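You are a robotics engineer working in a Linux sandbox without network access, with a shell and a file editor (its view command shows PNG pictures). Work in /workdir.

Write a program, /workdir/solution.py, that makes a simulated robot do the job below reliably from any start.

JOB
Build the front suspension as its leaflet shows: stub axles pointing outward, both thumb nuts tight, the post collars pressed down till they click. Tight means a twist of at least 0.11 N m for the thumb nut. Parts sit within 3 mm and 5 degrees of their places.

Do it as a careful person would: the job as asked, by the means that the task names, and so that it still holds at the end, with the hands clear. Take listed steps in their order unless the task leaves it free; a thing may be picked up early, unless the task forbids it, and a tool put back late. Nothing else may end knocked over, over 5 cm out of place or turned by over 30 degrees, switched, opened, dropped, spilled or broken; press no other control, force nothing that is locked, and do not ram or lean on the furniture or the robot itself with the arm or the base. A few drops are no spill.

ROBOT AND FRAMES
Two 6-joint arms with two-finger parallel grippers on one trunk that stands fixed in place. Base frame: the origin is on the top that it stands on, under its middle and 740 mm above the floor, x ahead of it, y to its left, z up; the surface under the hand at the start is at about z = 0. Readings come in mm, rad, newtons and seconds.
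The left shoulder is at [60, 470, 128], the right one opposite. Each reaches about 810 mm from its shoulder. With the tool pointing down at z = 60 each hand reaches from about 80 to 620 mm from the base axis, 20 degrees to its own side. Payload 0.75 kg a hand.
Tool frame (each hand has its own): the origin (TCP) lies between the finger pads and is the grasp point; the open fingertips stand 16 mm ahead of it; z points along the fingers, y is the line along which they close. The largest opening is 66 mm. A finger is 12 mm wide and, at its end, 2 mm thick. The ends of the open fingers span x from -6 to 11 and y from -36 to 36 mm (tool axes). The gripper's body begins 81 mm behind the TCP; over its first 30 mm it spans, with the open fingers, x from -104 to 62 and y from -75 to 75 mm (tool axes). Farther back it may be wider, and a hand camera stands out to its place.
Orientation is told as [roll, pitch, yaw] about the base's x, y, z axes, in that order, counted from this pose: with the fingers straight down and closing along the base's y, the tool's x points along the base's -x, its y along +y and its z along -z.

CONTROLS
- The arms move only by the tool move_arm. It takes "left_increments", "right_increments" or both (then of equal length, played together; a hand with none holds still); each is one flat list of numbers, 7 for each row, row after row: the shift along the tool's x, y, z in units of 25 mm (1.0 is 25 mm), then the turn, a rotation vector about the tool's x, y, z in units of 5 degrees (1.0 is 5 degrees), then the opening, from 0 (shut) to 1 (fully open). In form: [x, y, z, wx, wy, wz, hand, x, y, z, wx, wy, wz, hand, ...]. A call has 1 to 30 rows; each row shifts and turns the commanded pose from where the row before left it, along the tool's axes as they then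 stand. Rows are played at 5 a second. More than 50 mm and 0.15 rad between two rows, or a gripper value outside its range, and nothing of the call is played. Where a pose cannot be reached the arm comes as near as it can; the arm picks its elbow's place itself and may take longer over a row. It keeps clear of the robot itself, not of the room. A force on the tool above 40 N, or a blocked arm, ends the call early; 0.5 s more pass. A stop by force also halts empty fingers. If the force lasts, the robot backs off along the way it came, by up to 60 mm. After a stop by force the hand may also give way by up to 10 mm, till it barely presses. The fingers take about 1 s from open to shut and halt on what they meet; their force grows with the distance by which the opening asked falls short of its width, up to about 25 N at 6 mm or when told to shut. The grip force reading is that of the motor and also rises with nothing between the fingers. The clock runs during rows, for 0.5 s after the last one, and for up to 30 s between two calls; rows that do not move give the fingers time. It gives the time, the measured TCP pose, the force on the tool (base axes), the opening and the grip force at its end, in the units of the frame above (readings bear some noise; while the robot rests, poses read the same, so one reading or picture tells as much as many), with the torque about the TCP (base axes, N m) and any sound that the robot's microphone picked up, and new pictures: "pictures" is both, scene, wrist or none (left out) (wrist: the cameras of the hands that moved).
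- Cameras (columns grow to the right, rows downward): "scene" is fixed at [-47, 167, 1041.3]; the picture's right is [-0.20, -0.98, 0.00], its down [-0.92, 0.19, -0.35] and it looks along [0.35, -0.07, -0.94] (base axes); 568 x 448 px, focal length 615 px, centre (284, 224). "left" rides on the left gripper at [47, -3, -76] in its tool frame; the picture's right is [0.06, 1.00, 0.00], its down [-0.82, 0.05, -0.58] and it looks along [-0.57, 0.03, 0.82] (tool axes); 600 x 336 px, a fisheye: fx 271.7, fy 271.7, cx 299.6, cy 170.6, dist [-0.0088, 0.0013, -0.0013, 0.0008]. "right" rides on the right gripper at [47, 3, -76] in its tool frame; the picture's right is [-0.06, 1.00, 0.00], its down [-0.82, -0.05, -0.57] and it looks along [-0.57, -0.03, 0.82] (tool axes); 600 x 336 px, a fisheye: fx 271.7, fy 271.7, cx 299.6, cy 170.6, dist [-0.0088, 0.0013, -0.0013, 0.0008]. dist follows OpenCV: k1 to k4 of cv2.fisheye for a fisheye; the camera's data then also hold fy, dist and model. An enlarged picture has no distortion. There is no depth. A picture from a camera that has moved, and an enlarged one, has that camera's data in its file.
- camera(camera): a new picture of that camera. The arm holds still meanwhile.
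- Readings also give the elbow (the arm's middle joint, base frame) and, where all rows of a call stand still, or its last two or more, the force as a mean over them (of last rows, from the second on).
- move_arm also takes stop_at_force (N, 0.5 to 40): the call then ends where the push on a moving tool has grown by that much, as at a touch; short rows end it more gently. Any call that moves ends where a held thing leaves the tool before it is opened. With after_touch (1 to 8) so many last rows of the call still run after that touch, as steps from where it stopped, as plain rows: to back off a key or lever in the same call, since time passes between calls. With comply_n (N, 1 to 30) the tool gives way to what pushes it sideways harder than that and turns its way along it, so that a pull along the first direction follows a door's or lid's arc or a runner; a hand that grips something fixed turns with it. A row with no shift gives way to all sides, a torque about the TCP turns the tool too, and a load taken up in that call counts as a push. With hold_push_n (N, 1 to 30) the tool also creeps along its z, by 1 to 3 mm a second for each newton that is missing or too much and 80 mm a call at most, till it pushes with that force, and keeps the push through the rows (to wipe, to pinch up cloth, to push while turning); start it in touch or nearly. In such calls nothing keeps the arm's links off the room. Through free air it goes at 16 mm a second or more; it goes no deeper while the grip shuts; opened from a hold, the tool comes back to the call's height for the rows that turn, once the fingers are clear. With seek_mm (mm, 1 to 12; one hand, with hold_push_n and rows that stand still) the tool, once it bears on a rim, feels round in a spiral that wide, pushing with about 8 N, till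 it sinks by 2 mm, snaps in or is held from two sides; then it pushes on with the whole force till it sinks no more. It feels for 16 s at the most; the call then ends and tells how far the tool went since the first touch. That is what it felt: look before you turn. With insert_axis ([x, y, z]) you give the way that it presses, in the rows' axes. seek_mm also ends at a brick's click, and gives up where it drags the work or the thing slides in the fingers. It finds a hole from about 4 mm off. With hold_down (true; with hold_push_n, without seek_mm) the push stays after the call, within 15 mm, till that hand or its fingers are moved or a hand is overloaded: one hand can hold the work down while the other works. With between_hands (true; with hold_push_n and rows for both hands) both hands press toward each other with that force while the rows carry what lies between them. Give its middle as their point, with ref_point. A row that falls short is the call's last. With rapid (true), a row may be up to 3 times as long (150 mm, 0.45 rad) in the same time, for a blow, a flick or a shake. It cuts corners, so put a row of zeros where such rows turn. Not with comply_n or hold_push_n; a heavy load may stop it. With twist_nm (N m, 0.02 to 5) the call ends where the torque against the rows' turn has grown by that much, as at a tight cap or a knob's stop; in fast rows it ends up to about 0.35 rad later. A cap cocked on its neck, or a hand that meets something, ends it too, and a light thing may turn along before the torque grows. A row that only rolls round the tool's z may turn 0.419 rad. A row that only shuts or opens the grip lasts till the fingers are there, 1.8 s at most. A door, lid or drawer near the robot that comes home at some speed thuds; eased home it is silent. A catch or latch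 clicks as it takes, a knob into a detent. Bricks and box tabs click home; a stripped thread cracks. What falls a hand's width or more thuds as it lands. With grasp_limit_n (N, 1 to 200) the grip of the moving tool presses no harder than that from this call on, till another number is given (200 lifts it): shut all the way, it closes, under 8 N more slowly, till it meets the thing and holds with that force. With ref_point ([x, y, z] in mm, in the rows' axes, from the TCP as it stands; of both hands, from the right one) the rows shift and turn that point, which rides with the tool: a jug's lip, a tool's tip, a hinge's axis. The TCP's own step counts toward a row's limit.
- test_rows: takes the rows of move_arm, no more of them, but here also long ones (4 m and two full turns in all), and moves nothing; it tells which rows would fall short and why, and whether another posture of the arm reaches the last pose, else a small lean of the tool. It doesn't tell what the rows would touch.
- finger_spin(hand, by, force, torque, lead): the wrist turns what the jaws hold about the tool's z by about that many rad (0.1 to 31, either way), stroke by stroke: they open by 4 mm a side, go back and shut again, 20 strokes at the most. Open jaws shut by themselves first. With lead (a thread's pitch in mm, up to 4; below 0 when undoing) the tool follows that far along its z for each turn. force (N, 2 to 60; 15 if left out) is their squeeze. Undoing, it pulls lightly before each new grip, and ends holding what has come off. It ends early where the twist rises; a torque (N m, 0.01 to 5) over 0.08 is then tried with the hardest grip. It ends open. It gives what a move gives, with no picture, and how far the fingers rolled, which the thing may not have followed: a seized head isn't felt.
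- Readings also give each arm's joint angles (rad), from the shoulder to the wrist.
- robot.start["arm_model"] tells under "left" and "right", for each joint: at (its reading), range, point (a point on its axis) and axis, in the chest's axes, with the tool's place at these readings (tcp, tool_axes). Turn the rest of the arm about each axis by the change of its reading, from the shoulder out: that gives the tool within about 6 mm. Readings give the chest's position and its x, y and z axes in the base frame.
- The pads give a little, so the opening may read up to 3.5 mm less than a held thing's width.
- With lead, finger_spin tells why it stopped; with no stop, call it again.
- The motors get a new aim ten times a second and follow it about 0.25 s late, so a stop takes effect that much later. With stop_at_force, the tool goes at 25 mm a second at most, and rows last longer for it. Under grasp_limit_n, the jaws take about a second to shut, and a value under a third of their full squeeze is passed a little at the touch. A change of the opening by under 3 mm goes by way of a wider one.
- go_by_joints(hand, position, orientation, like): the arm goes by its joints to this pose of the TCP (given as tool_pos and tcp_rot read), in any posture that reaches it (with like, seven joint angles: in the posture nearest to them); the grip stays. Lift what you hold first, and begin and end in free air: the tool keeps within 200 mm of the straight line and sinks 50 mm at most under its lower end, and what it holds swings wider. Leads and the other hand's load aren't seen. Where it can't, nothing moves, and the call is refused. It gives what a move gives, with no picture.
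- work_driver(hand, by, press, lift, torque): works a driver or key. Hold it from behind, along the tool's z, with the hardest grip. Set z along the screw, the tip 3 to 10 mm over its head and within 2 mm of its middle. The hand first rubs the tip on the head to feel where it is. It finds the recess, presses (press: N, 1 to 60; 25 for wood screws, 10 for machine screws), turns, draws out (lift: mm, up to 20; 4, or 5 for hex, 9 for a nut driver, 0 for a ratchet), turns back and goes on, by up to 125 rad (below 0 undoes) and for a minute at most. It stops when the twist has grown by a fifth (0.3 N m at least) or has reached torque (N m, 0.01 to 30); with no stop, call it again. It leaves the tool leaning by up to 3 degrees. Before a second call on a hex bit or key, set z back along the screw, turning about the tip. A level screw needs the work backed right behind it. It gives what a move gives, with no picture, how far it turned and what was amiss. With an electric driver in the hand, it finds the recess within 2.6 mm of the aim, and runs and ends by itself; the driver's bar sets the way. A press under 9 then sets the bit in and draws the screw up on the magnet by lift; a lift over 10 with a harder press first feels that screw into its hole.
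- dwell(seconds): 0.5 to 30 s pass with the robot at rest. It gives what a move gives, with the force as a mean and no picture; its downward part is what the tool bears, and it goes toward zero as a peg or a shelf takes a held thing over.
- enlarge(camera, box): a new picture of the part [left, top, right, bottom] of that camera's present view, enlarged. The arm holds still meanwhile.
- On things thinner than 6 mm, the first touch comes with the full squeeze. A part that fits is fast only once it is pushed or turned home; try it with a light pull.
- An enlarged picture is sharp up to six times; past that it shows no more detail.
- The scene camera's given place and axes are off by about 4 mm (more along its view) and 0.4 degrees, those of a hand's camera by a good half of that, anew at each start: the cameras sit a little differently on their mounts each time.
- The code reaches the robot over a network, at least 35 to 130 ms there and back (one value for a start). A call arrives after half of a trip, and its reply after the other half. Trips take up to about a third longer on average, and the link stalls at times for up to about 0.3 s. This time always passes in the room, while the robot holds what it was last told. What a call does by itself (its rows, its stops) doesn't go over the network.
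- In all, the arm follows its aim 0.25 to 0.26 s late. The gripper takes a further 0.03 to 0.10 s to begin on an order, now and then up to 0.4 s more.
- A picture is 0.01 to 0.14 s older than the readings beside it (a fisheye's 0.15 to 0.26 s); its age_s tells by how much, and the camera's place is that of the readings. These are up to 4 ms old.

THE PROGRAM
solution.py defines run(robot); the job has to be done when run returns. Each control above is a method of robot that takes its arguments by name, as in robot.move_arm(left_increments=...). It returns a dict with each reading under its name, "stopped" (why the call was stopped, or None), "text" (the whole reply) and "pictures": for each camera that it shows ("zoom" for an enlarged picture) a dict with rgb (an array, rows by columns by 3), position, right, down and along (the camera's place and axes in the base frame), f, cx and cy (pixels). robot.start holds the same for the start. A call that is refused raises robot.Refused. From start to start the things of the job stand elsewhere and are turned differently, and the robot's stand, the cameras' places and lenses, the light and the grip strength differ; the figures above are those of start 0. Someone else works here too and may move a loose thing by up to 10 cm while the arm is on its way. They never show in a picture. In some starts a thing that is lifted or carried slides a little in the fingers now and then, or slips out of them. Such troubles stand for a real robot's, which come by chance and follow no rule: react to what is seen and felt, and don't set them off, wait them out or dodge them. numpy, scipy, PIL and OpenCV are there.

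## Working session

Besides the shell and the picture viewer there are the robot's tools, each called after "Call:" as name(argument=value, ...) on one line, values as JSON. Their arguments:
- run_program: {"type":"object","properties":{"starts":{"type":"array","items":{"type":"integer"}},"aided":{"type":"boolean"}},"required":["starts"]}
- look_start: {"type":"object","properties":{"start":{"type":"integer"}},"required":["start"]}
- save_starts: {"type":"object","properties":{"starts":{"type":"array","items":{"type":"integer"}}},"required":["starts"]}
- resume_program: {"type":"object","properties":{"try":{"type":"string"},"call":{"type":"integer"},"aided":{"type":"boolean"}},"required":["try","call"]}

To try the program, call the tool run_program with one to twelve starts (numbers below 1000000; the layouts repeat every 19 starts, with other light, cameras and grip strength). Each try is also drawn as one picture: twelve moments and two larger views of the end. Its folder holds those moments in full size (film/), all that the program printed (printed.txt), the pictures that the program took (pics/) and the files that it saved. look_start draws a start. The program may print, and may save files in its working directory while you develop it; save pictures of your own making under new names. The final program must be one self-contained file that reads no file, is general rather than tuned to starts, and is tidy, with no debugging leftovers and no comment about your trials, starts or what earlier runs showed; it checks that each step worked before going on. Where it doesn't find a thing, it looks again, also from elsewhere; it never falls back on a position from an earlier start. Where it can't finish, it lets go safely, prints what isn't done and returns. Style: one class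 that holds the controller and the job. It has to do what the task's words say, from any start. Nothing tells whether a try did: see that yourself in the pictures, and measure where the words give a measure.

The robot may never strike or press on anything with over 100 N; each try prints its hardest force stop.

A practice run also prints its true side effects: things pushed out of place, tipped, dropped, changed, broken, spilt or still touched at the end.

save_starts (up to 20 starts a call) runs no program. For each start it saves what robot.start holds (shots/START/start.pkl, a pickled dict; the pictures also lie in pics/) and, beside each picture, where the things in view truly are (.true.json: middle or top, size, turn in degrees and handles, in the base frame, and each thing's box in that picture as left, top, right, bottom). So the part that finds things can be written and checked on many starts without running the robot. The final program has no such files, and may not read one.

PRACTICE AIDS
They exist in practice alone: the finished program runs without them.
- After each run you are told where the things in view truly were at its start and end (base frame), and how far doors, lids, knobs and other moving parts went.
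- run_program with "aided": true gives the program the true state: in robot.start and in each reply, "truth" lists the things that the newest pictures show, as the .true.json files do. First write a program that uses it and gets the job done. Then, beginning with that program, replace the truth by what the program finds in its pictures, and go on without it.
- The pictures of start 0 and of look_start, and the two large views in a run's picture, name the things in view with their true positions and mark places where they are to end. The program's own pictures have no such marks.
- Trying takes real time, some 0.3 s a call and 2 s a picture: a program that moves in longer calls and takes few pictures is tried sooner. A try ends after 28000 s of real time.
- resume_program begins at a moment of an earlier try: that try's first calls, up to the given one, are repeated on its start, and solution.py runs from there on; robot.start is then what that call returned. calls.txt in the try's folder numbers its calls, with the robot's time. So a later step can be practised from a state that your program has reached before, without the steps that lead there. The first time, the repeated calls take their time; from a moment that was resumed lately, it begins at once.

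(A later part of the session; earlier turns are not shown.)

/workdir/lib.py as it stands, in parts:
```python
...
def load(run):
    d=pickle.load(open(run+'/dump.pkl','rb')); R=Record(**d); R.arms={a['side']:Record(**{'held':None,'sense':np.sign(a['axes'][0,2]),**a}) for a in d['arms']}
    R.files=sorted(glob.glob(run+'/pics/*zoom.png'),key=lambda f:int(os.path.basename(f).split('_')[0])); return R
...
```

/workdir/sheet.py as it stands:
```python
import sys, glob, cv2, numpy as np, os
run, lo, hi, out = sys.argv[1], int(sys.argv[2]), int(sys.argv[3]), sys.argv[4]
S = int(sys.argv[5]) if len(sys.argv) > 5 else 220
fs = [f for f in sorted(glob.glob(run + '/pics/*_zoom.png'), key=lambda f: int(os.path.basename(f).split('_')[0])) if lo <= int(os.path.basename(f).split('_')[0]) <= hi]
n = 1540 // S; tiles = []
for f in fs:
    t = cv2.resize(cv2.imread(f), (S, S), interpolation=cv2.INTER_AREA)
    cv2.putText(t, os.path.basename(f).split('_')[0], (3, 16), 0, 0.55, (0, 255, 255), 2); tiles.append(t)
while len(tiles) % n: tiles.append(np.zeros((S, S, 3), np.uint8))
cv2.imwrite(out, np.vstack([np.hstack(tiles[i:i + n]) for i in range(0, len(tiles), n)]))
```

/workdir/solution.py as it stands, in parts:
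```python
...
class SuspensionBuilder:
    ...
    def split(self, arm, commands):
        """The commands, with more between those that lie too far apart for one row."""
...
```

Call:
run_program(starts=[161,162,163,164,165,166,167,168,169,170,171,172], aided=false)

```text
start 161: the program ran to its end; ended at 1733 s after 991 calls; force stops 0; side effects: none; picture: runs/039_start161/film.png
truly, at the start (base frame, mm): riser block middle [315.0, 142.0, 4.0], turned -100.0 degrees; lower wishbone middle [218.0, 169.0, 23.0], turned 180.0 degrees; left steering block middle [119.0, 176.0, 9.0], turned -98.0 degrees; kingpin spring middle [238.0, -72.0, 6.0], turned 32.0 degrees; upper wishbone middle [398.0, 217.0, 4.0], turned 90.0 degrees; riser block middle [386.0, -129.0, 4.0], turned -14.0 degrees; lower wishbone middle [136.0, -242.0, 23.0], turned -42.0 degrees; right steering block middle [397.0, 91.0, 9.0], turned -67.0 degrees; kingpin spring middle [189.0, -159.0, 6.0], turned 101.0 degrees; upper wishbone middle [254.0, -261.0, 4.0], turned -107.0 degrees; cross brace middle [241.0, -365.0, 4.0], turned -12.0 degrees; foam bumper middle [510.0, 341.0, 11.0], turned -100.0 degrees; bumper plate middle [385.0, -220.0, 4.0], turned -146.0 degrees; thumb nut middle [103.0, -26.0, 6.0], turned -150.0 degrees; post collar middle [182.0, 10.0, 5.0], turned 162.0 degrees; thumb nut middle [149.0, -159.0, 6.0], turned 68.0 degrees
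truly, at the end (base frame, mm): riser block middle [317.0, 34.0, 27.0], turned -90.0 degrees; lower wishbone middle [317.0, 63.0, 53.0], turned 90.0 degrees; left steering block middle [329.0, 100.0, 47.0], turned -90.0 degrees; kingpin spring middle [316.0, 93.0, 59.0], turned 44.0 degrees; upper wishbone middle [317.0, 63.0, 70.0], turned 90.0 degrees; riser block middle [317.0, -14.0, 27.0], turned -89.0 degrees; lower wishbone middle [317.0, -43.0, 53.0], turned -90.0 degrees; right steering block middle [328.0, -80.0, 47.0], turned -91.0 degrees; kingpin spring middle [316.0, -72.0, 59.0], turned 150.0 degrees; upper wishbone middle [317.0, -43.0, 70.0], turned -90.0 degrees; cross brace middle [333.0, 10.0, 78.0], turned 90.0 degrees; foam bumper middle [252.0, 10.0, 34.0], turned -90.0 degrees; bumper plate middle [255.0, 10.0, 49.0], turned 90.0 degrees; thumb nut middle [333.0, 34.0, 87.0], turned -146.0 degrees; post collar middle [255.0, 40.0, 58.0], turned 72.0 degrees; thumb nut middle [333.0, -14.0, 87.0], turned 25.0 degrees
The front suspension is built.

start 162: the program ran to its end; ended at 1912 s after 1085 calls; force stops 0; side effects: none; picture: runs/039_start162/film.png
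truly, at the start (base frame, mm): riser block middle [401.0, 275.0, 4.0], turned -95.0 degrees; lower wishbone middle [208.0, 337.0, 23.0], turned 118.0 degrees; left steering block middle [239.0, 91.0, 9.0], turned 26.0 degrees; kingpin spring middle [170.0, 246.0, 6.0], turned -69.0 degrees; upper wishbone middle [275.0, 224.0, 4.0], turned 82.0 degrees; riser block middle [442.0, 110.0, 4.0], turned 94.0 degrees; lower wishbone middle [386.0, -121.0, 23.0], turned -38.0 degrees; right steering block middle [522.0, -309.0, 9.0], turned 140.0 degrees; kingpin spring middle [272.0, 157.0, 6.0], turned -18.0 degrees; upper wishbone middle [360.0, -300.0, 4.0], turned -98.0 degrees; cross brace middle [396.0, -210.0, 4.0], turned -68.0 degrees; foam bumper middle [429.0, 383.0, 11.0], turned -117.0 degrees; bumper plate middle [244.0, -255.0, 4.0], turned 177.0 degrees; thumb nut middle [331.0, 178.0, 6.0], turned 119.0 degrees; post collar middle [253.0, -14.0, 5.0], turned -90.0 degrees; thumb nut middle [238.0, -108.0, 6.0], turned -148.0 degrees
truly, at the end (base frame, mm): riser block middle [367.0, -14.0, 27.0], turned -90.0 degrees; lower wishbone middle [367.0, -43.0, 53.0], turned -90.0 degrees; left steering block middle [379.0, 100.0, 47.0], turned -90.0 degrees; kingpin spring middle [366.0, -72.0, 59.0], turned -114.0 degrees; upper wishbone middle [367.0, 63.0, 70.0], turned 90.0 degrees; riser block middle [367.0, 34.0, 27.0], turned -90.0 degrees; lower wishbone middle [367.0, 63.0, 53.0], turned 90.0 degrees; right steering block middle [379.0, -80.0, 47.0], turned -90.0 degrees; kingpin spring middle [366.0, 92.0, 59.0], turned -145.0 degrees; upper wishbone middle [367.0, -42.0, 70.0], turned -90.0 degrees; cross brace middle [383.0, 10.0, 78.0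], turned -90.0 degrees; foam bumper middle [302.0, 10.0, 34.0], turned -90.0 degrees; bumper plate middle [305.0, 10.0, 49.0], turned -90.0 degrees; thumb nut middle [383.0, 34.0, 87.0], turned 90.0 degrees; post collar middle [305.0, 40.0, 58.0], turned 180.0 degrees; thumb nut middle [383.0, -14.0, 87.0], turned 167.0 degrees
The front suspension is built.

start 163: the program ran to its end; ended at 1577 s after 868 calls; force stops 0; side effects: none; picture: runs/039_start163/film.png
truly, at the start (base frame, mm): riser block middle [208.0, 87.0, 4.0], turned 154.0 degrees; lower wishbone middle [378.0, 283.0, 23.0], turned -131.0 degrees; left steering block middle [220.0, 384.0, 9.0], turned 85.0 degrees; kingpin spring middle [414.0, 155.0, 6.0], turned -27.0 degrees; upper wishbone middle [288.0, 363.0, 4.0], turned 90.0 degrees; riser block middle [285.0, 28.0, 4.0], turned 121.0 degrees; lower wishbone middle [195.0, -202.0, 23.0], turned 6.0 degrees; right steering block middle [194.0, -117.0, 9.0], turned -132.0 degrees; kingpin spring middle [391.0, -147.0, 6.0], turned 56.0 degrees; upper wishbone middle [321.0, -105.0, 4.0], turned -75.0 degrees; cross brace middle [108.0, 27.0, 4.0], turned -152.0 degrees; foam bumper middle [448.0, 422.0, 11.0], turned 12.0 degrees; bumper plate middle [380.0, 84.0, 4.0], turned 93.0 degrees; thumb nut middle [76.0, 172.0, 6.0], turned -160.0 degrees; post collar middle [240.0, 274.0, 5.0], turned 175.0 degrees; thumb nut middle [156.0, 86.0, 6.0], turned 149.0 degrees
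truly, at the end (base frame, mm): riser block middle [317.0, 184.0, 27.0], turned -90.0 degrees; lower wishbone middle [317.0, 213.0, 53.0], turned 90.0 degrees; left steering block middle [329.0, 250.0, 47.0], turned -90.0 degrees; kingpin spring middle [317.0, 241.0, 59.0], turned -39.0 degrees; upper wishbone middle [317.0, 213.0, 70.0], turned 90.0 degrees; riser block middle [317.0, 136.0, 27.0], turned -90.0 degrees; lower wishbone middle [317.0, 107.0, 53.0], turned -90.0 degrees; right steering block middle [329.0, 69.0, 47.0], turned -92.0 degrees; kingpin spring middle [317.0, 78.0, 59.0], turned 111.0 degrees; upper wishbone middle [317.0, 107.0, 70.0], turned -90.0 degrees; cross brace middle [333.0, 160.0, 78.0], turned 90.0 degrees; foam bumper middle [252.0, 160.0, 34.0], turned -90.0 degrees; bumper plate middle [255.0, 160.0, 49.0], turned 90.0 degrees; thumb nut middle [333.0, 136.0, 87.0], turned 155.0 degrees; post collar middle [255.0, 190.0, 58.0], turned 88.0 degrees; thumb nut middle [333.0, 184.0, 87.0], turned 127.0 degrees
The front suspension is built.

start 164: the program ran to its end; ended at 1846 s after 1008 calls; force stops 0; side effects: none; picture: runs/039_start164/film.png
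truly, at the start (base frame, mm): riser block middle [189.0, 200.0, 4.0], turned 78.0 degrees; lower wishbone middle [162.0, 340.0, 23.0], turned 136.0 degrees; left steering block middle [262.0, -137.0, 9.0], turned -90.0 degrees; kingpin spring middle [79.0, 53.0, 6.0], turned 128.0 degrees; upper wishbone middle [329.0, 237.0, 4.0], turned 110.0 degrees; riser block middle [409.0, -201.0, 4.0], turned -30.0 degrees; lower wishbone middle [62.0, -160.0, 23.0], turned -88.0 degrees; right steering block middle [204.0, -216.0, 9.0], turned 76.0 degrees; kingpin spring middle [208.0, -4.0, 6.0], turned -140.0 degrees; upper wishbone middle [280.0, -236.0, 4.0], turned -119.0 degrees; cross brace middle [535.0, -204.0, 4.0], turned -178.0 degrees; foam bumper middle [312.0, 365.0, 11.0], turned -67.0 degrees; bumper plate middle [369.0, -125.0, 4.0], turned 155.0 degrees; thumb nut middle [135.0, 45.0, 6.0], turned 78.0 degrees; post collar middle [166.0, 80.0, 5.0], turned -66.0 degrees; thumb nut middle [98.0, -85.0, 6.0], turned -63.0 degrees
truly, at the end (base frame, mm): riser block middle [317.0, 84.0, 27.0], turned 90.0 degrees; lower wishbone middle [317.0, 113.0, 53.0], turned 90.0 degrees; left steering block middle [329.0, 151.0, 47.0], turned -90.0 degrees; kingpin spring middle [317.0, -22.0, 59.0], turned 176.0 degrees; upper wishbone middle [317.0, 113.0, 70.0], turned 90.0 degrees; riser block middle [317.0, 36.0, 27.0], turned -90.0 degrees; lower wishbone middle [317.0, 7.0, 53.0], turned -90.0 degrees; right steering block middle [329.0, -30.0, 47.0], turned -90.0 degrees; kingpin spring middle [317.0, 142.0, 59.0], turned 92.0 degrees; upper wishbone middle [317.0, 7.0, 70.0], turned -90.0 degrees; cross brace middle [333.0, 60.0, 78.0], turned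 -90.0 degrees; foam bumper middle [252.0, 60.0, 34.0], turned -90.0 degrees; bumper plate middle [255.0, 60.0, 49.0], turned 90.0 degrees; thumb nut middle [333.0, 84.0, 87.0], turned 59.0 degrees; post collar middle [255.0, 30.0, 58.0], turned -156.0 degrees; thumb nut middle [333.0, 36.0, 87.0], turned -100.0 degrees
The front suspension is built.

start 165: the program ran to its end; ended at 1946 s after 1085 calls; force stops 0; side effects: none; picture: runs/039_start165/film.png
truly, at the start (base frame, mm): riser block middle [273.0, 318.0, 4.0], turned 12.0 degrees; lower wishbone middle [326.0, -152.0, 23.0], turned -18.0 degrees; left steering block middle [429.0, 349.0, 9.0], turned -105.0 degrees; kingpin spring middle [519.0, 239.0, 6.0], turned -179.0 degrees; upper wishbone middle [390.0, 206.0, 4.0], turned 73.0 degrees; riser block middle [446.0, -73.0, 4.0], turned 177.0 degrees; lower wishbone middle [233.0, -228.0, 23.0], turned -89.0 degrees; right steering block middle [415.0, -167.0, 9.0], turned -166.0 degrees; kingpin spring middle [371.0, -89.0, 6.0], turned 20.0 degrees; upper wishbone middle [298.0, -260.0, 4.0], turned -93.0 degrees; cross brace middle [222.0, -350.0, 4.0], turned 93.0 degrees; foam bumper middle [87.0, 274.0, 11.0], turned 74.0 degrees; bumper plate middle [413.0, -301.0, 4.0], turned -148.0 degrees; thumb nut middle [291.0, 258.0, 6.0], turned 22.0 degrees; post collar middle [216.0, 96.0, 5.0], turned 29.0 degrees; thumb nut middle [175.0, -20.0, 6.0], turned 95.0 degrees
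truly, at the end (base frame, mm): riser block middle [367.0, -14.0, 27.0], turned 90.0 degrees; lower wishbone middle [367.0, 63.0, 53.0], turned 90.0 degrees; left steering block middle [379.0, 100.0, 47.0], turned -90.0 degrees; kingpin spring middle [367.0, 92.0, 59.0], turned -45.0 degrees; upper wishbone middle [366.0, 63.0, 70.0], turned 90.0 degrees; riser block middle [367.0, 34.0, 27.0], turned 90.0 degrees; lower wishbone middle [367.0, -43.0, 53.0], turned -90.0 degrees; right steering block middle [379.0, -80.0, 47.0], turned -91.0 degrees; kingpin spring middle [367.0, -72.0, 59.0], turned -9.0 degrees; upper wishbone middle [367.0, -42.0, 70.0], turned -90.0 degrees; cross brace middle [383.0, 10.0, 78.0], turned -90.0 degrees; foam bumper middle [302.0, 10.0, 34.0], turned -90.0 degrees; bumper plate middle [305.0, 11.0, 49.0], turned -90.0 degrees; thumb nut middle [383.0, -14.0, 87.0], turned -59.0 degrees; post collar middle [305.0, -20.0, 58.0], turned -61.0 degrees; thumb nut middle [383.0, 34.0, 87.0], turned 66.0 degrees
The front suspension is built.

start 166: the program ran to its end; ended at 2269 s after 1303 calls; force stops 0; side effects: none; picture: runs/039_start166/film.png
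truly, at the start (base frame, mm): riser block middle [309.0, 135.0, 4.0], turned -15.0 degrees; lower wishbone middle [276.0, 348.0, 23.0], turned 47.0 degrees; left steering block middle [463.0, 186.0, 9.0], turned 27.0 degrees; kingpin spring middle [477.0, -17.0, 6.0], turned -178.0 degrees; upper wishbone middle [377.0, 346.0, 4.0], turned 108.0 degrees; riser block middle [285.0, 252.0, 4.0], turned 112.0 degrees; lower wishbone middle [165.0, -204.0, 23.0], turned 124.0 degrees; right steering block middle [391.0, -262.0, 9.0], turned 121.0 degrees; kingpin spring middle [298.0, 45.0, 6.0], turned 166.0 degrees; upper wishbone middle [462.0, -117.0, 4.0], turned -94.0 degrees; cross brace middle [114.0, 3.0, 4.0], turned -2.0 degrees; foam bumper middle [581.0, 367.0, 11.0], turned -21.0 degrees; bumper plate middle [352.0, -78.0, 4.0], turned 166.0 degrees; thumb nut middle [336.0, 239.0, 6.0], turned -64.0 degrees; post collar middle [275.0, -3.0, 5.0], turned -80.0 degrees; thumb nut middle [262.0, -78.0, 6.0], turned -62.0 degrees
truly, at the end (base frame, mm): riser block middle [417.0, 84.0, 27.0], turned 90.0 degrees; lower wishbone middle [417.0, 113.0, 53.0], turned 90.0 degrees; left steering block middle [430.0, 150.0, 47.0], turned -90.0 degrees; kingpin spring middle [417.0, -22.0, 59.0], turned -77.0 degrees; upper wishbone middle [417.0, 7.0, 70.0], turned -90.0 degrees; riser block middle [417.0, 36.0, 27.0], turned 90.0 degrees; lower wishbone middle [417.0, 7.0, 53.0], turned -90.0 degrees; right steering block middle [429.0, -30.0, 47.0], turned -90.0 degrees; kingpin spring middle [417.0, 142.0, 59.0], turned 35.0 degrees; upper wishbone middle [417.0, 113.0, 70.0], turned 90.0 degrees; cross brace middle [433.0, 60.0, 78.0], turned -90.0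 degrees; foam bumper middle [352.0, 60.0, 34.0], turned -90.0 degrees; bumper plate middle [355.0, 60.0, 49.0], turned -90.0 degrees; thumb nut middle [433.0, 84.0, 87.0], turned -114.0 degrees; post collar middle [355.0, 30.0, 58.0], turned -172.0 degrees; thumb nut middle [433.0, 36.0, 87.0], turned -38.0 degrees
The front suspension is built.

start 167: the program ran to its end; ended at 1752 s after 987 calls; force stops 0; side effects: none; picture: runs/039_start167/film.png
truly, at the start (base frame, mm): riser block middle [341.0, 380.0, 4.0], turned 157.0 degrees; lower wishbone middle [132.0, 115.0, 23.0], turned 82.0 degrees; left steering block middle [349.0, 164.0, 9.0], turned -59.0 degrees; kingpin spring middle [465.0, 95.0, 6.0], turned 78.0 degrees; upper wishbone middle [228.0, 170.0, 4.0], turned 116.0 degrees; riser block middle [260.0, 0.0, 4.0], turned -10.0 degrees; lower wishbone middle [467.0, -262.0, 23.0], turned -35.0 degrees; right steering block middle [436.0, -91.0, 9.0], turned -58.0 degrees; kingpin spring middle [283.0, 96.0, 6.0], turned -22.0 degrees; upper wishbone middle [252.0, -288.0, 4.0], turned -114.0 degrees; cross brace middle [246.0, -178.0, 4.0], turned -54.0 degrees; foam bumper middle [493.0, 319.0, 11.0], turned 135.0 degrees; bumper plate middle [102.0, -88.0, 4.0], turned -50.0 degrees; thumb nut middle [211.0, 103.0, 6.0], turned -95.0 degrees; post collar middle [246.0, -54.0, 5.0], turned -96.0 degrees; thumb nut middle [194.0, -99.0, 6.0], turned -116.0 degrees
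truly, at the end (base frame, mm): riser block middle [367.0, -14.0, 27.0], turned 90.0 degrees; lower wishbone middle [367.0, 63.0, 53.0], turned 90.0 degrees; left steering block middle [378.0, 100.0, 47.0], turned -90.0 degrees; kingpin spring middle [366.0, -72.0, 59.0], turned -178.0 degrees; upper wishbone middle [367.0, 63.0, 70.0], turned 90.0 degrees; riser block middle [367.0, 34.0, 27.0], turned 90.0 degrees; lower wishbone middle [367.0, -43.0, 53.0], turned -90.0 degrees; right steering block middle [379.0, -80.0, 47.0], turned -90.0 degrees; kingpin spring middle [366.0, 92.0, 59.0], turned -157.0 degrees; upper wishbone middle [367.0, -43.0, 70.0], turned -90.0 degrees; cross brace middle [383.0, 10.0, 78.0], turned -90.0 degrees; foam bumper middle [302.0, 10.0, 34.0], turned -90.0 degrees; bumper plate middle [305.0, 11.0, 49.0], turned -90.0 degrees; thumb nut middle [383.0, 34.0, 87.0], turned -123.0 degrees; post collar middle [305.0, 40.0, 58.0], turned 171.0 degrees; thumb nut middle [383.0, -14.0, 87.0], turned -92.0 degrees
The front suspension is built.

start 168: the program ran to its end; ended at 1756 s after 979 calls; force stops 0; side effects: none; picture: runs/039_start168/film.png
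truly, at the start (base frame, mm): riser block middle [206.0, 287.0, 4.0], turned -76.0 degrees; lower wishbone middle [1.0, 191.0, 23.0], turned -138.0 degrees; left steering block middle [230.0, 382.0, 9.0], turned -46.0 degrees; kingpin spring middle [357.0, 28.0, 6.0], turned 178.0 degrees; upper wishbone middle [118.0, 224.0, 4.0], turned 56.0 degrees; riser block middle [197.0, -184.0, 4.0], turned 3.0 degrees; lower wishbone middle [111.0, -167.0, 23.0], turned 139.0 degrees; right steering block middle [423.0, -262.0, 9.0], turned 113.0 degrees; kingpin spring middle [301.0, -81.0, 6.0], turned -81.0 degrees; upper wishbone middle [258.0, -282.0, 4.0], turned -80.0 degrees; cross brace middle [299.0, -156.0, 4.0], turned 109.0 degrees; foam bumper middle [256.0, 194.0, 11.0], turned -95.0 degrees; bumper plate middle [362.0, -135.0, 4.0], turned 104.0 degrees; thumb nut middle [66.0, 31.0, 6.0], turned -64.0 degrees; post collar middle [165.0, 95.0, 5.0], turned -70.0 degrees; thumb nut middle [99.0, -76.0, 6.0], turned -41.0 degrees
truly, at the end (base frame, mm): riser block middle [267.0, -14.0, 27.0], turned -90.0 degrees; lower wishbone middle [267.0, -43.0, 53.0], turned -90.0 degrees; left steering block middle [279.0, 100.0, 47.0], turned -90.0 degrees; kingpin spring middle [267.0, 92.0, 59.0], turned 170.0 degrees; upper wishbone middle [267.0, 63.0, 70.0], turned 90.0 degrees; riser block middle [267.0, 35.0, 27.0], turned -90.0 degrees; lower wishbone middle [267.0, 63.0, 53.0], turned 90.0 degrees; right steering block middle [279.0, -80.0, 47.0], turned -91.0 degrees; kingpin spring middle [267.0, -72.0, 59.0], turned -69.0 degrees; upper wishbone middle [267.0, -43.0, 70.0], turned -90.0 degrees; cross brace middle [283.0, 10.0, 78.0], turned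 90.0 degrees; foam bumper middle [202.0, 10.0, 34.0], turned -90.0 degrees; bumper plate middle [205.0, 10.0, 49.0], turned 90.0 degrees; thumb nut middle [283.0, -14.0, 87.0], turned 87.0 degrees; post collar middle [205.0, 40.0, 58.0], turned -156.0 degrees; thumb nut middle [283.0, 34.0, 87.0], turned -62.0 degrees
The front suspension is built.

start 169: the program ran to its end; ended at 1867 s after 1041 calls; force stops 0; side effects: none; picture: runs/039_start169/film.png
truly, at the start (base frame, mm): riser block middle [292.0, -101.0, 4.0], turned -30.0 degrees; lower wishbone middle [302.0, 179.0, 23.0], turned 18.0 degrees; left steering block middle [160.0, 298.0, 9.0], turned 106.0 degrees; kingpin spring middle [255.0, 103.0, 6.0], turned 5.0 degrees; upper wishbone middle [377.0, 322.0, 4.0], turned 100.0 degrees; riser block middle [142.0, -146.0, 4.0], turned 89.0 degrees; lower wishbone middle [174.0, -289.0, 23.0], turned -175.0 degrees; right steering block middle [396.0, -131.0, 9.0], turned -83.0 degrees; upper wishbone middle [387.0, -246.0, 4.0], turned -114.0 degrees; cross brace middle [264.0, -182.0, 4.0], turned 162.0 degrees; foam bumper middle [475.0, 402.0, 11.0], turned -60.0 degrees; bumper plate middle [475.0, -343.0, 4.0], turned 43.0 degrees; thumb nut middle [151.0, 34.0, 6.0], turned 158.0 degrees; post collar middle [187.0, 92.0, 5.0], turned -68.0 degrees; thumb nut middle [343.0, -131.0, 6.0], turned -61.0 degrees; post collar middle [248.0, -87.0, 5.0], turned -113.0 degrees
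truly, at the end (base frame, mm): riser block middle [367.0, 35.0, 27.0], turned 90.0 degrees; lower wishbone middle [367.0, 63.0, 53.0], turned 90.0 degrees; left steering block middle [378.0, 101.0, 47.0], turned -87.0 degrees; kingpin spring middle [366.0, 92.0, 59.0], turned -121.0 degrees; upper wishbone middle [367.0, -43.0, 70.0], turned -90.0 degrees; riser block middle [367.0, -14.0, 27.0], turned 90.0 degrees; lower wishbone middle [367.0, -43.0, 53.0], turned -90.0 degrees; right steering block middle [378.0, -80.0, 47.0], turned -90.0 degrees; kingpin spring middle [366.0, -73.0, 59.0], turned -179.0 degrees; upper wishbone middle [367.0, 63.0, 70.0], turned 90.0 degrees; cross brace middle [383.0, 10.0, 78.0], turned -90.0 degrees; foam bumper middle [302.0, 10.0, 34.0], turned -90.0 degrees; bumper plate middle [305.0, 10.0, 49.0], turned 90.0 degrees; thumb nut middle [383.0, -14.0, 87.0], turned 153.0 degrees; post collar middle [305.0, 40.0, 58.0], turned -154.0 degrees; thumb nut middle [383.0, 34.0, 87.0], turned -39.0 degrees
The front suspension is built.

start 170: the program ran to its end; ended at 1860 s after 1038 calls; force stops 0; side effects: none; picture: runs/039_start170/film.png
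truly, at the start (base frame, mm): riser block middle [149.0, 304.0, 4.0], turned 67.0 degrees; lower wishbone middle [4.0, 314.0, 23.0], turned 177.0 degrees; left steering block middle [317.0, 370.0, 9.0], turned 132.0 degrees; kingpin spring middle [304.0, 208.0, 6.0], turned 109.0 degrees; upper wishbone middle [199.0, 232.0, 4.0], turned 100.0 degrees; riser block middle [354.0, -141.0, 4.0], turned -158.0 degrees; lower wishbone middle [146.0, -264.0, 23.0], turned 21.0 degrees; right steering block middle [225.0, 130.0, 9.0], turned -119.0 degrees; kingpin spring middle [158.0, -80.0, 6.0], turned -37.0 degrees; upper wishbone middle [293.0, -128.0, 4.0], turned -102.0 degrees; cross brace middle [51.0, -155.0, 4.0], turned -157.0 degrees; foam bumper middle [426.0, 329.0, 11.0], turned -101.0 degrees; bumper plate middle [361.0, -17.0, 4.0], turned 89.0 degrees; thumb nut middle [144.0, 211.0, 6.0], turned 86.0 degrees; post collar middle [93.0, 60.0, 5.0], turned 169.0 degrees; thumb nut middle [164.0, -146.0, 6.0], turned -137.0 degrees
truly, at the end (base frame, mm): riser block middle [267.0, -14.0, 27.0], turned 90.0 degrees; lower wishbone middle [267.0, -43.0, 53.0], turned -90.0 degrees; left steering block middle [279.0, 100.0, 47.0], turned -90.0 degrees; kingpin spring middle [267.0, 92.0, 59.0], turned -60.0 degrees; upper wishbone middle [266.0, 63.0, 70.0], turned 90.0 degrees; riser block middle [267.0, 35.0, 27.0], turned 90.0 degrees; lower wishbone middle [267.0, 63.0, 53.0], turned 90.0 degrees; right steering block middle [279.0, -80.0, 47.0], turned -90.0 degrees; kingpin spring middle [267.0, -72.0, 59.0], turned 13.0 degrees; upper wishbone middle [267.0, -43.0, 70.0], turned -90.0 degrees; cross brace middle [283.0, 10.0, 78.0], turned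 -90.0 degrees; foam bumper middle [202.0, 10.0, 34.0], turned -90.0 degrees; bumper plate middle [205.0, 10.0, 49.0], turned 90.0 degrees; thumb nut middle [283.0, -14.0, 87.0], turned 52.0 degrees; post collar middle [205.0, 40.0, 58.0], turned 77.0 degrees; thumb nut middle [283.0, 34.0, 87.0], turned -133.0 degrees
The front suspension is built.

start 171: the program ran to its end; ended at 1795 s after 965 calls; force stops 0; side effects: none; picture: runs/039_start171/film.png
truly, at the start (base frame, mm): riser block middle [455.0, -25.0, 4.0], turned -156.0 degrees; lower wishbone middle [97.0, 193.0, 23.0], turned -140.0 degrees; left steering block middle [449.0, 202.0, 9.0], turned -7.0 degrees; kingpin spring middle [272.0, 158.0, 6.0], turned 146.0 degrees; upper wishbone middle [241.0, 309.0, 4.0], turned 114.0 degrees; riser block middle [167.0, 46.0, 4.0], turned 73.0 degrees; lower wishbone middle [147.0, -146.0, 23.0], turned 80.0 degrees; right steering block middle [376.0, 251.0, 9.0], turned -177.0 degrees; kingpin spring middle [225.0, -118.0, 6.0], turned 126.0 degrees; upper wishbone middle [301.0, -81.0, 4.0], turned -94.0 degrees; cross brace middle [382.0, -6.0, 4.0], turned 152.0 degrees; foam bumper middle [364.0, 453.0, 11.0], turned -143.0 degrees; bumper plate middle [447.0, -138.0, 4.0], turned 63.0 degrees; thumb nut middle [311.0, 253.0, 6.0], turned 179.0 degrees; post collar middle [233.0, 127.0, 5.0], turned 0.0 degrees; thumb nut middle [213.0, -6.0, 6.0], turned -18.0 degrees
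truly, at the end (base frame, mm): riser block middle [367.0, 134.0, 27.0], turned -90.0 degrees; lower wishbone middle [367.0, 163.0, 53.0], turned 91.0 degrees; left steering block middle [379.0, 200.0, 47.0], turned -89.0 degrees; kingpin spring middle [367.0, 191.0, 59.0], turned 38.0 degrees; upper wishbone middle [367.0, 163.0, 70.0], turned 90.0 degrees; riser block middle [367.0, 86.0, 27.0], turned 90.0 degrees; lower wishbone middle [367.0, 57.0, 53.0], turned -90.0 degrees; right steering block middle [379.0, 20.0, 47.0], turned -90.0 degrees; kingpin spring middle [367.0, 27.0, 59.0], turned 89.0 degrees; upper wishbone middle [367.0, 57.0, 70.0], turned -90.0 degrees; cross brace middle [383.0, 110.0, 78.0], turned 90.0 degrees; foam bumper middle [302.0, 110.0, 34.0], turned -90.0 degrees; bumper plate middle [305.0, 110.0, 49.0], turned -90.0 degrees; thumb nut middle [383.0, 134.0, 87.0], turned 155.0 degrees; post collar middle [305.0, 140.0, 58.0], turned -91.0 degrees; thumb nut middle [383.0, 86.0, 87.0], turned -48.0 degrees
The front suspension is built.

start 172: the program ran to its end; ended at 1701 s after 941 calls; force stops 0; side effects: none; picture: runs/039_start172/film.png
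truly, at the start (base frame, mm): riser block middle [461.0, 72.0, 4.0], turned -92.0 degrees; lower wishbone middle [383.0, 167.0, 23.0], turned -116.0 degrees; left steering block middle [174.0, 99.0, 9.0], turned 27.0 degrees; kingpin spring middle [350.0, 357.0, 6.0], turned -80.0 degrees; upper wishbone middle [269.0, 225.0, 4.0], turned 73.0 degrees; riser block middle [165.0, 20.0, 4.0], turned 65.0 degrees; lower wishbone middle [91.0, -141.0, 23.0], turned -38.0 degrees; right steering block middle [368.0, -159.0, 9.0], turned -44.0 degrees; kingpin spring middle [279.0, -68.0, 6.0], turned 45.0 degrees; upper wishbone middle [217.0, -172.0, 4.0], turned -117.0 degrees; cross brace middle [397.0, -327.0, 4.0], turned -57.0 degrees; foam bumper middle [530.0, 319.0, 11.0], turned 16.0 degrees; bumper plate middle [457.0, -60.0, 4.0], turned -65.0 degrees; thumb nut middle [226.0, 39.0, 6.0], turned -109.0 degrees; post collar middle [278.0, 136.0, 5.0], turned -107.0 degrees; thumb nut middle [180.0, -94.0, 6.0], turned -98.0 degrees
truly, at the end (base frame, mm): riser block middle [367.0, 34.0, 27.0], turned 90.0 degrees; lower wishbone middle [367.0, 63.0, 53.0], turned 90.0 degrees; left steering block middle [379.0, 101.0, 47.0], turned -90.0 degrees; kingpin spring middle [367.0, -72.0, 59.0], turned -35.0 degrees; upper wishbone middle [367.0, 63.0, 70.0], turned 90.0 degrees; riser block middle [367.0, -14.0, 27.0], turned 90.0 degrees; lower wishbone middle [367.0, -43.0, 53.0], turned -90.0 degrees; right steering block middle [379.0, -80.0, 47.0], turned -91.0 degrees; kingpin spring middle [367.0, 93.0, 59.0], turned -98.0 degrees; upper wishbone middle [367.0, -43.0, 70.0], turned -90.0 degrees; cross brace middle [383.0, 10.0, 78.0], turned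 90.0 degrees; foam bumper middle [302.0, 10.0, 34.0], turned -90.0 degrees; bumper plate middle [305.0, 11.0, 49.0], turned -90.0 degrees; thumb nut middle [383.0, 34.0, 87.0], turned 138.0 degrees; post collar middle [305.0, -20.0, 58.0], turned 152.0 degrees; thumb nut middle [383.0, -14.0, 87.0], turned -133.0 degrees
The front suspension is built.
```

```bash
cd /workdir && cmp solution.py runs/039_start172/solution.py && echo same; grep -c -E "note\(|dbg|open\(" solution.py; python - <<'EOF'
import glob,os,cv2,json,numpy as np
S=250; tiles=[]
for r in sorted(glob.glob('runs/039_start*')):
    fs=sorted(glob.glob(r+'/pics/*_zoom.png'),key=lambda f:int(os.path.basename(f).split('_')[0]))
    wide=[int(os.path.basename(f).split('_')[0]) for f in fs if round(json.load(open(f[:-3]+'json'))['f'])==536]
    print(r,len(fs),'survey pictures',len(wide),'late ones',[n for n in wide if n>160])
    for f in (fs[-5],fs[-1]):
        t=cv2.resize(cv2.imread(f),(S,S),interpolation=cv2.INTER_AREA)
        cv2.putText(t,r[-3:]+' '+os.path.basename(f).split('_')[0],(3,16),0,0.55,(0,255,255),2); tiles.append(t)
cv2.imwrite('tmp/end039.png',np.vstack([np.hstack(tiles[i:i+6]) for i in range(0,len(tiles),6)]))
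EOF
for s in 161 162 163 164 165 166 167 168 169 170 171 172; do python sheet.py runs/039_start$s 90 2000 tmp/s$s.png 96; done
```

```text
same
0
runs/039_start161 121 survey pictures 6 late ones []
runs/039_start162 133 survey pictures 10 late ones [177]
runs/039_start163 130 survey pictures 10 late ones []
runs/039_start164 135 survey pictures 10 late ones []
runs/039_start165 146 survey pictures 9 late ones [360]
runs/039_start166 142 survey pictures 10 late ones []
runs/039_start167 137 survey pictures 18 late ones []
runs/039_start168 137 survey pictures 17 late ones [453]
runs/039_start169 143 survey pictures 11 late ones [406]
runs/039_start170 136 survey pictures 12 late ones []
runs/039_start171 141 survey pictures 17 late ones [267, 271, 274, 277, 282, 285, 288, 291, 295]
runs/039_start172 129 survey pictures 12 late ones [286]
```

View /workdir/tmp/end039.png

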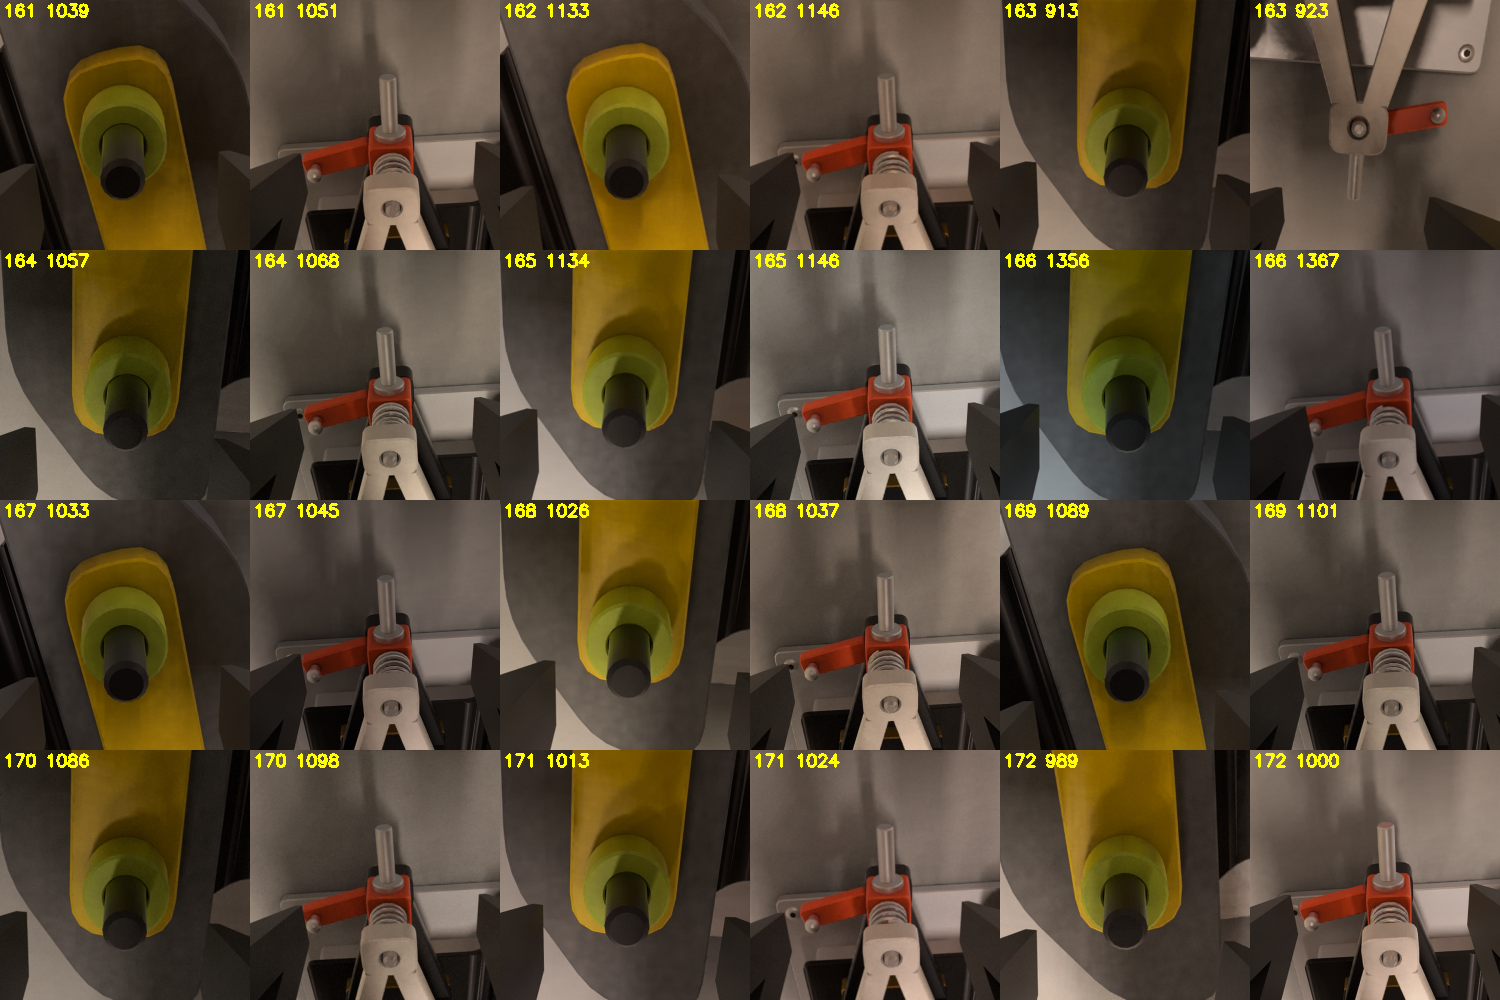

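View /workdir/tmp/s166.png

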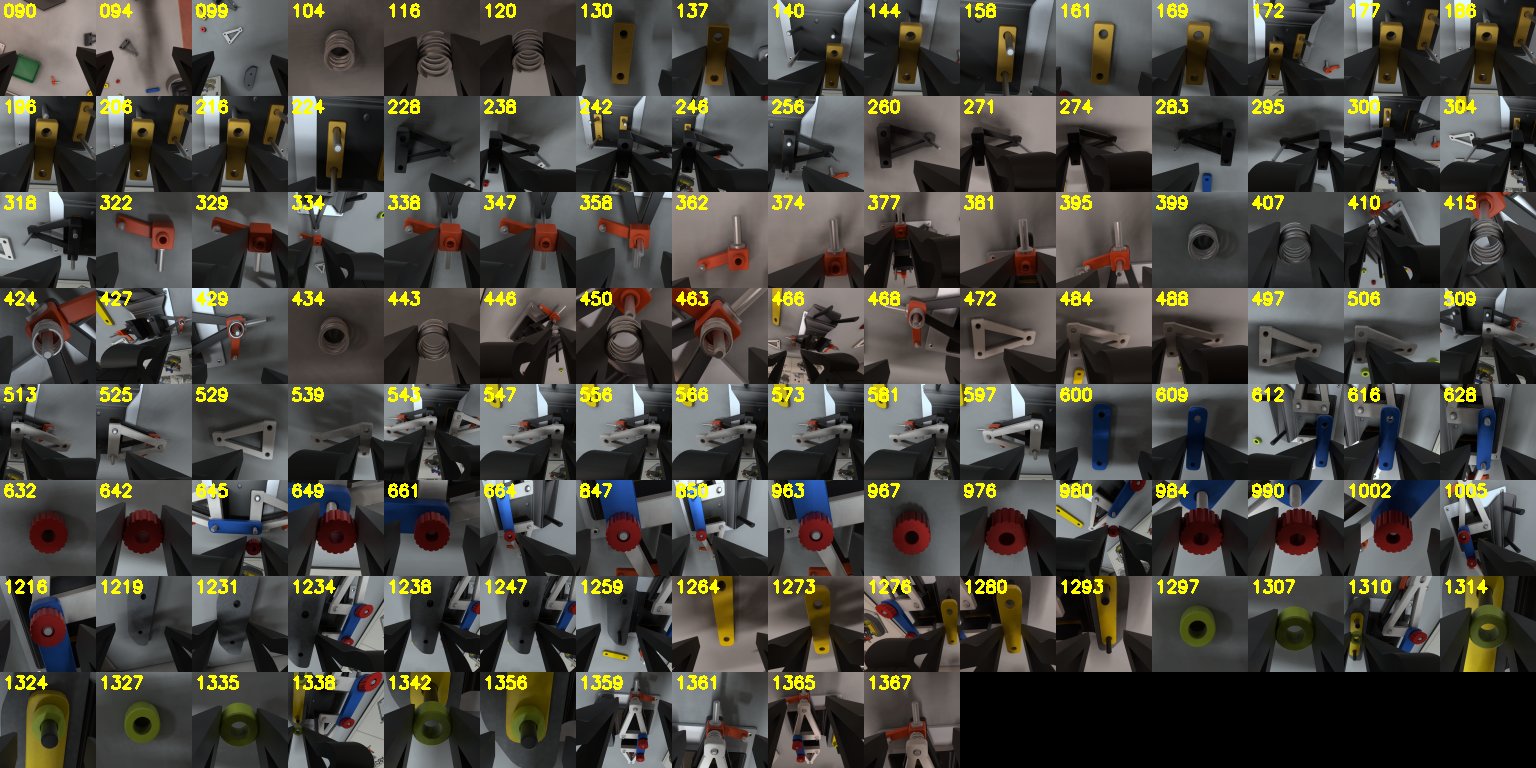

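```bash
cd /workdir && python sheet.py runs/039_start171 235 325 tmp/s171b.png 256 && python - <<'EOF'
import cv2,numpy as np
for out,ss in (('a',(165,169)),('b',(162,167)),('c',(168,170))):
    cv2.imwrite(f'tmp/pair_{out}.png',np.vstack([cv2.imread(f'tmp/s{s}.png') for s in ss]))
EOF
```

```text
(no output)
```

View /workdir/tmp/s171b.png

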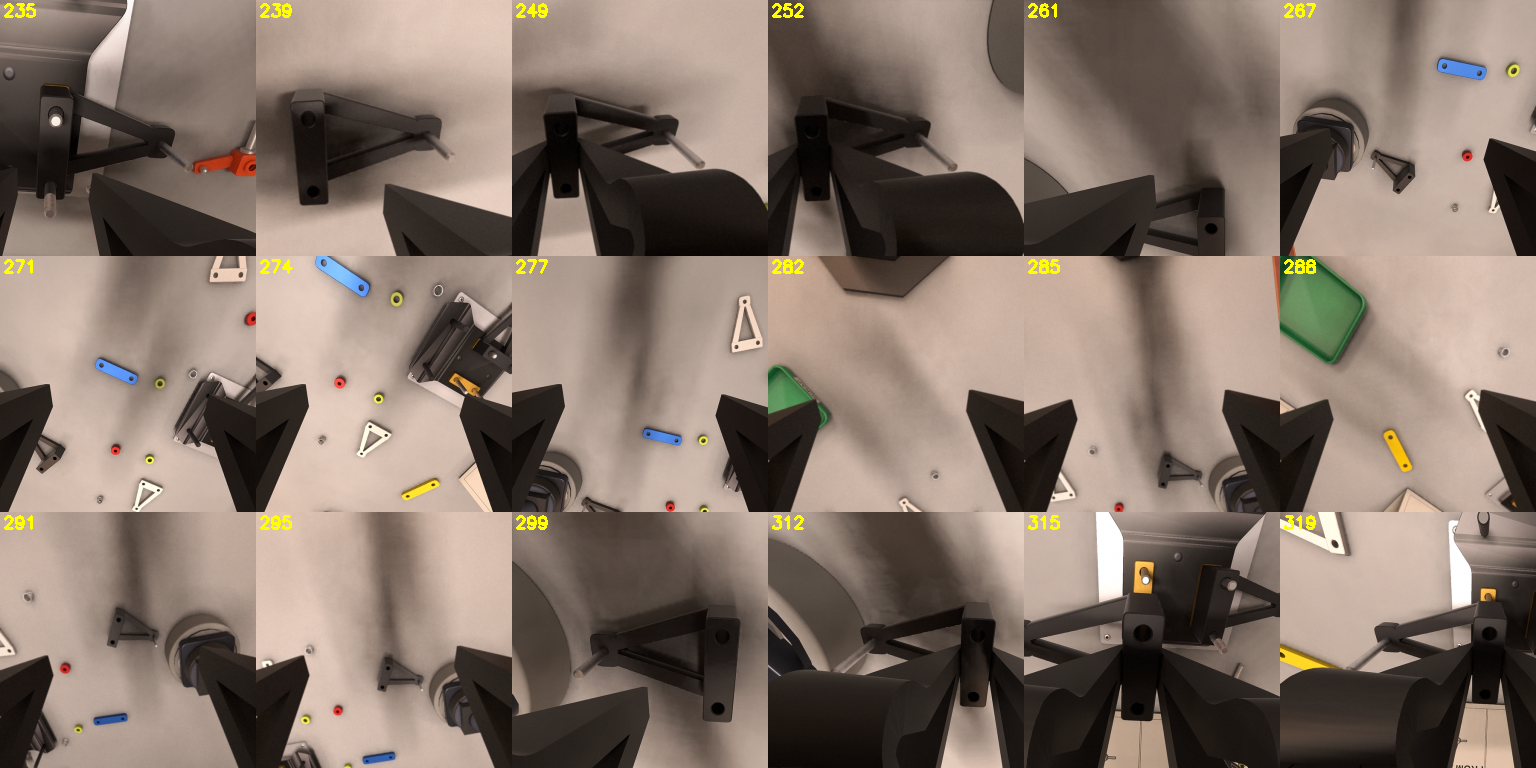

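View /workdir/tmp/pair_a.png

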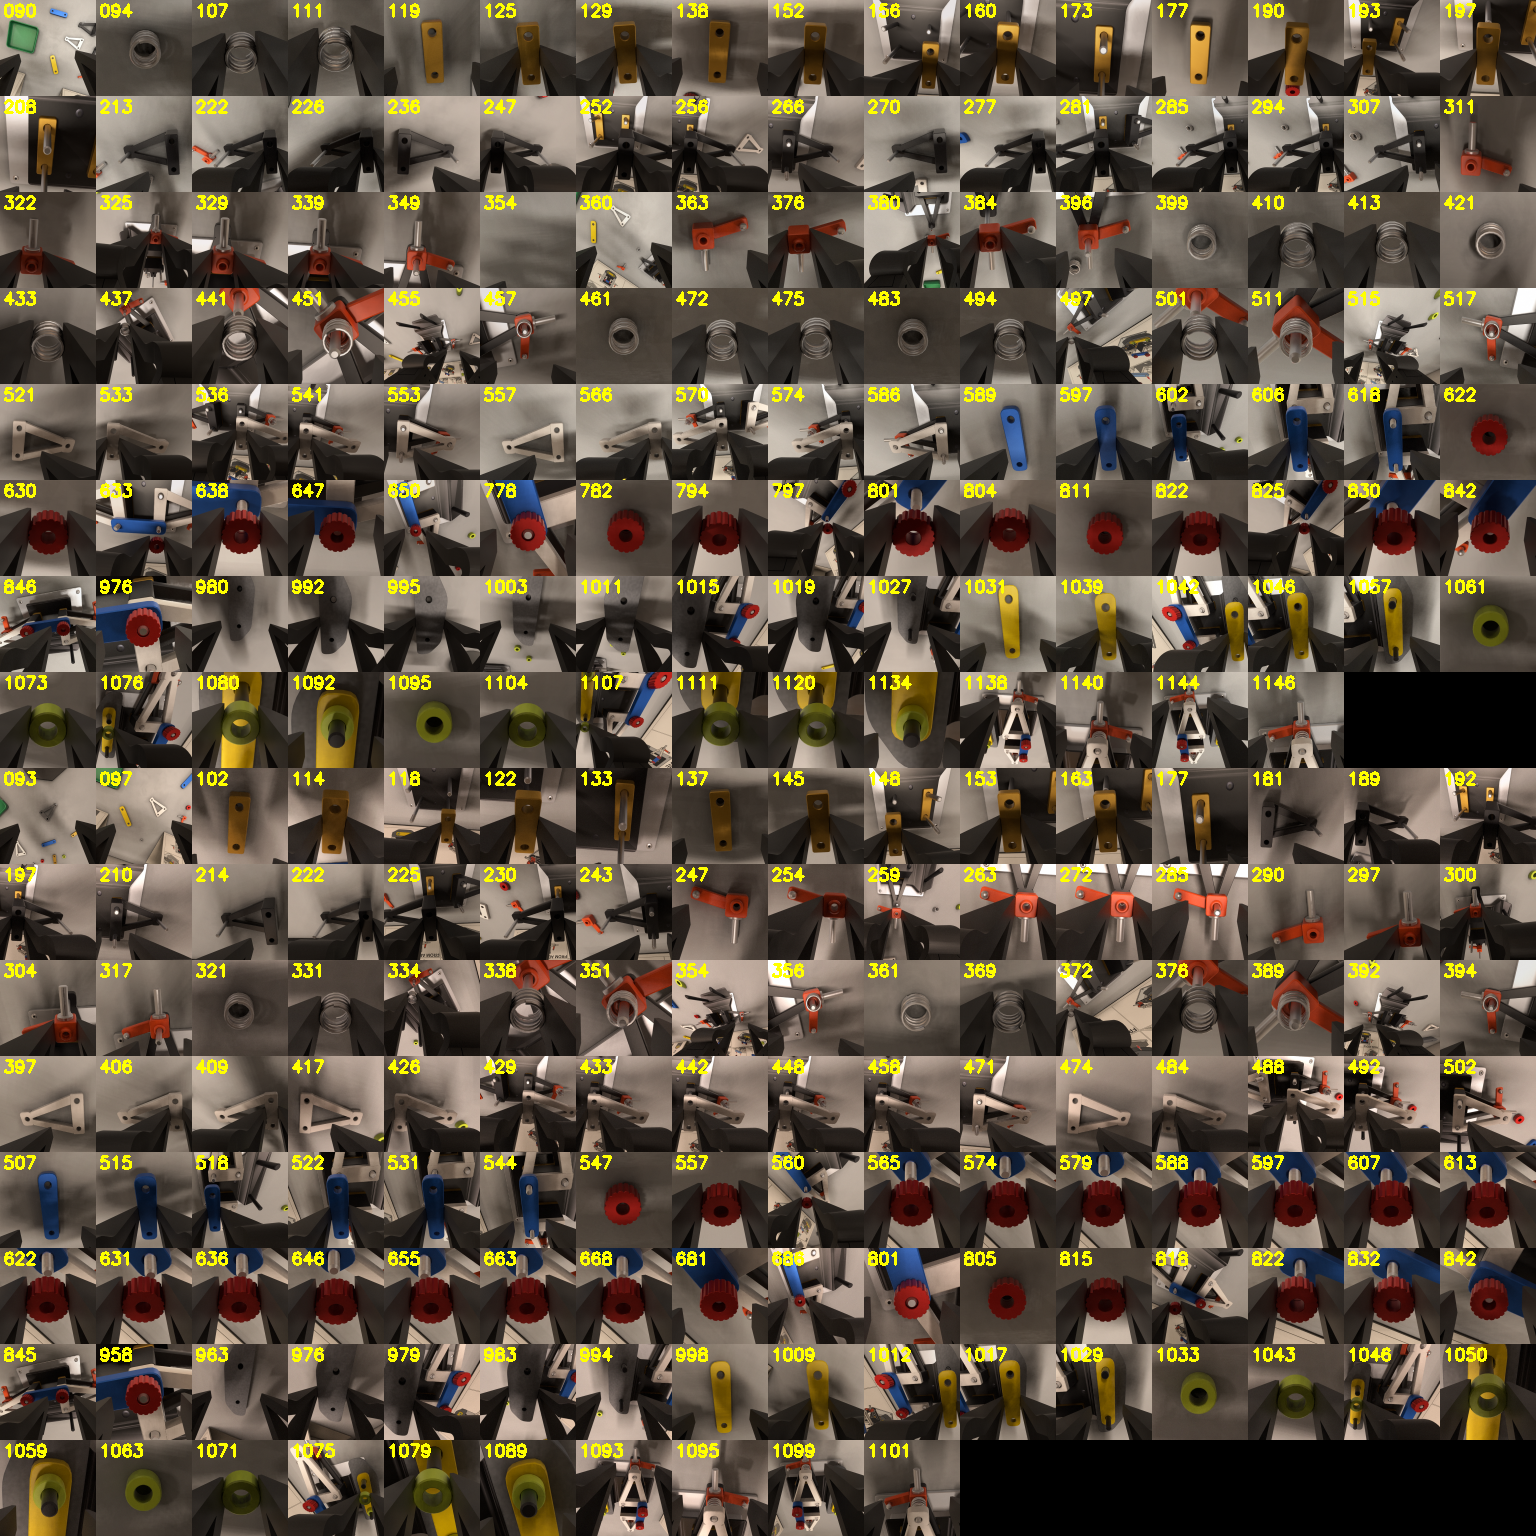

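```bash
cd /workdir && python - <<'EOF'
import cv2,numpy as np
for out,ss in (('d',(161,163)),('e',(164,172)),('f',(171,))):
    cv2.imwrite(f'tmp/pair_{out}.png',np.vstack([cv2.imread(f'tmp/s{s}.png') for s in ss]))
EOF
```

```text
(no output)
```

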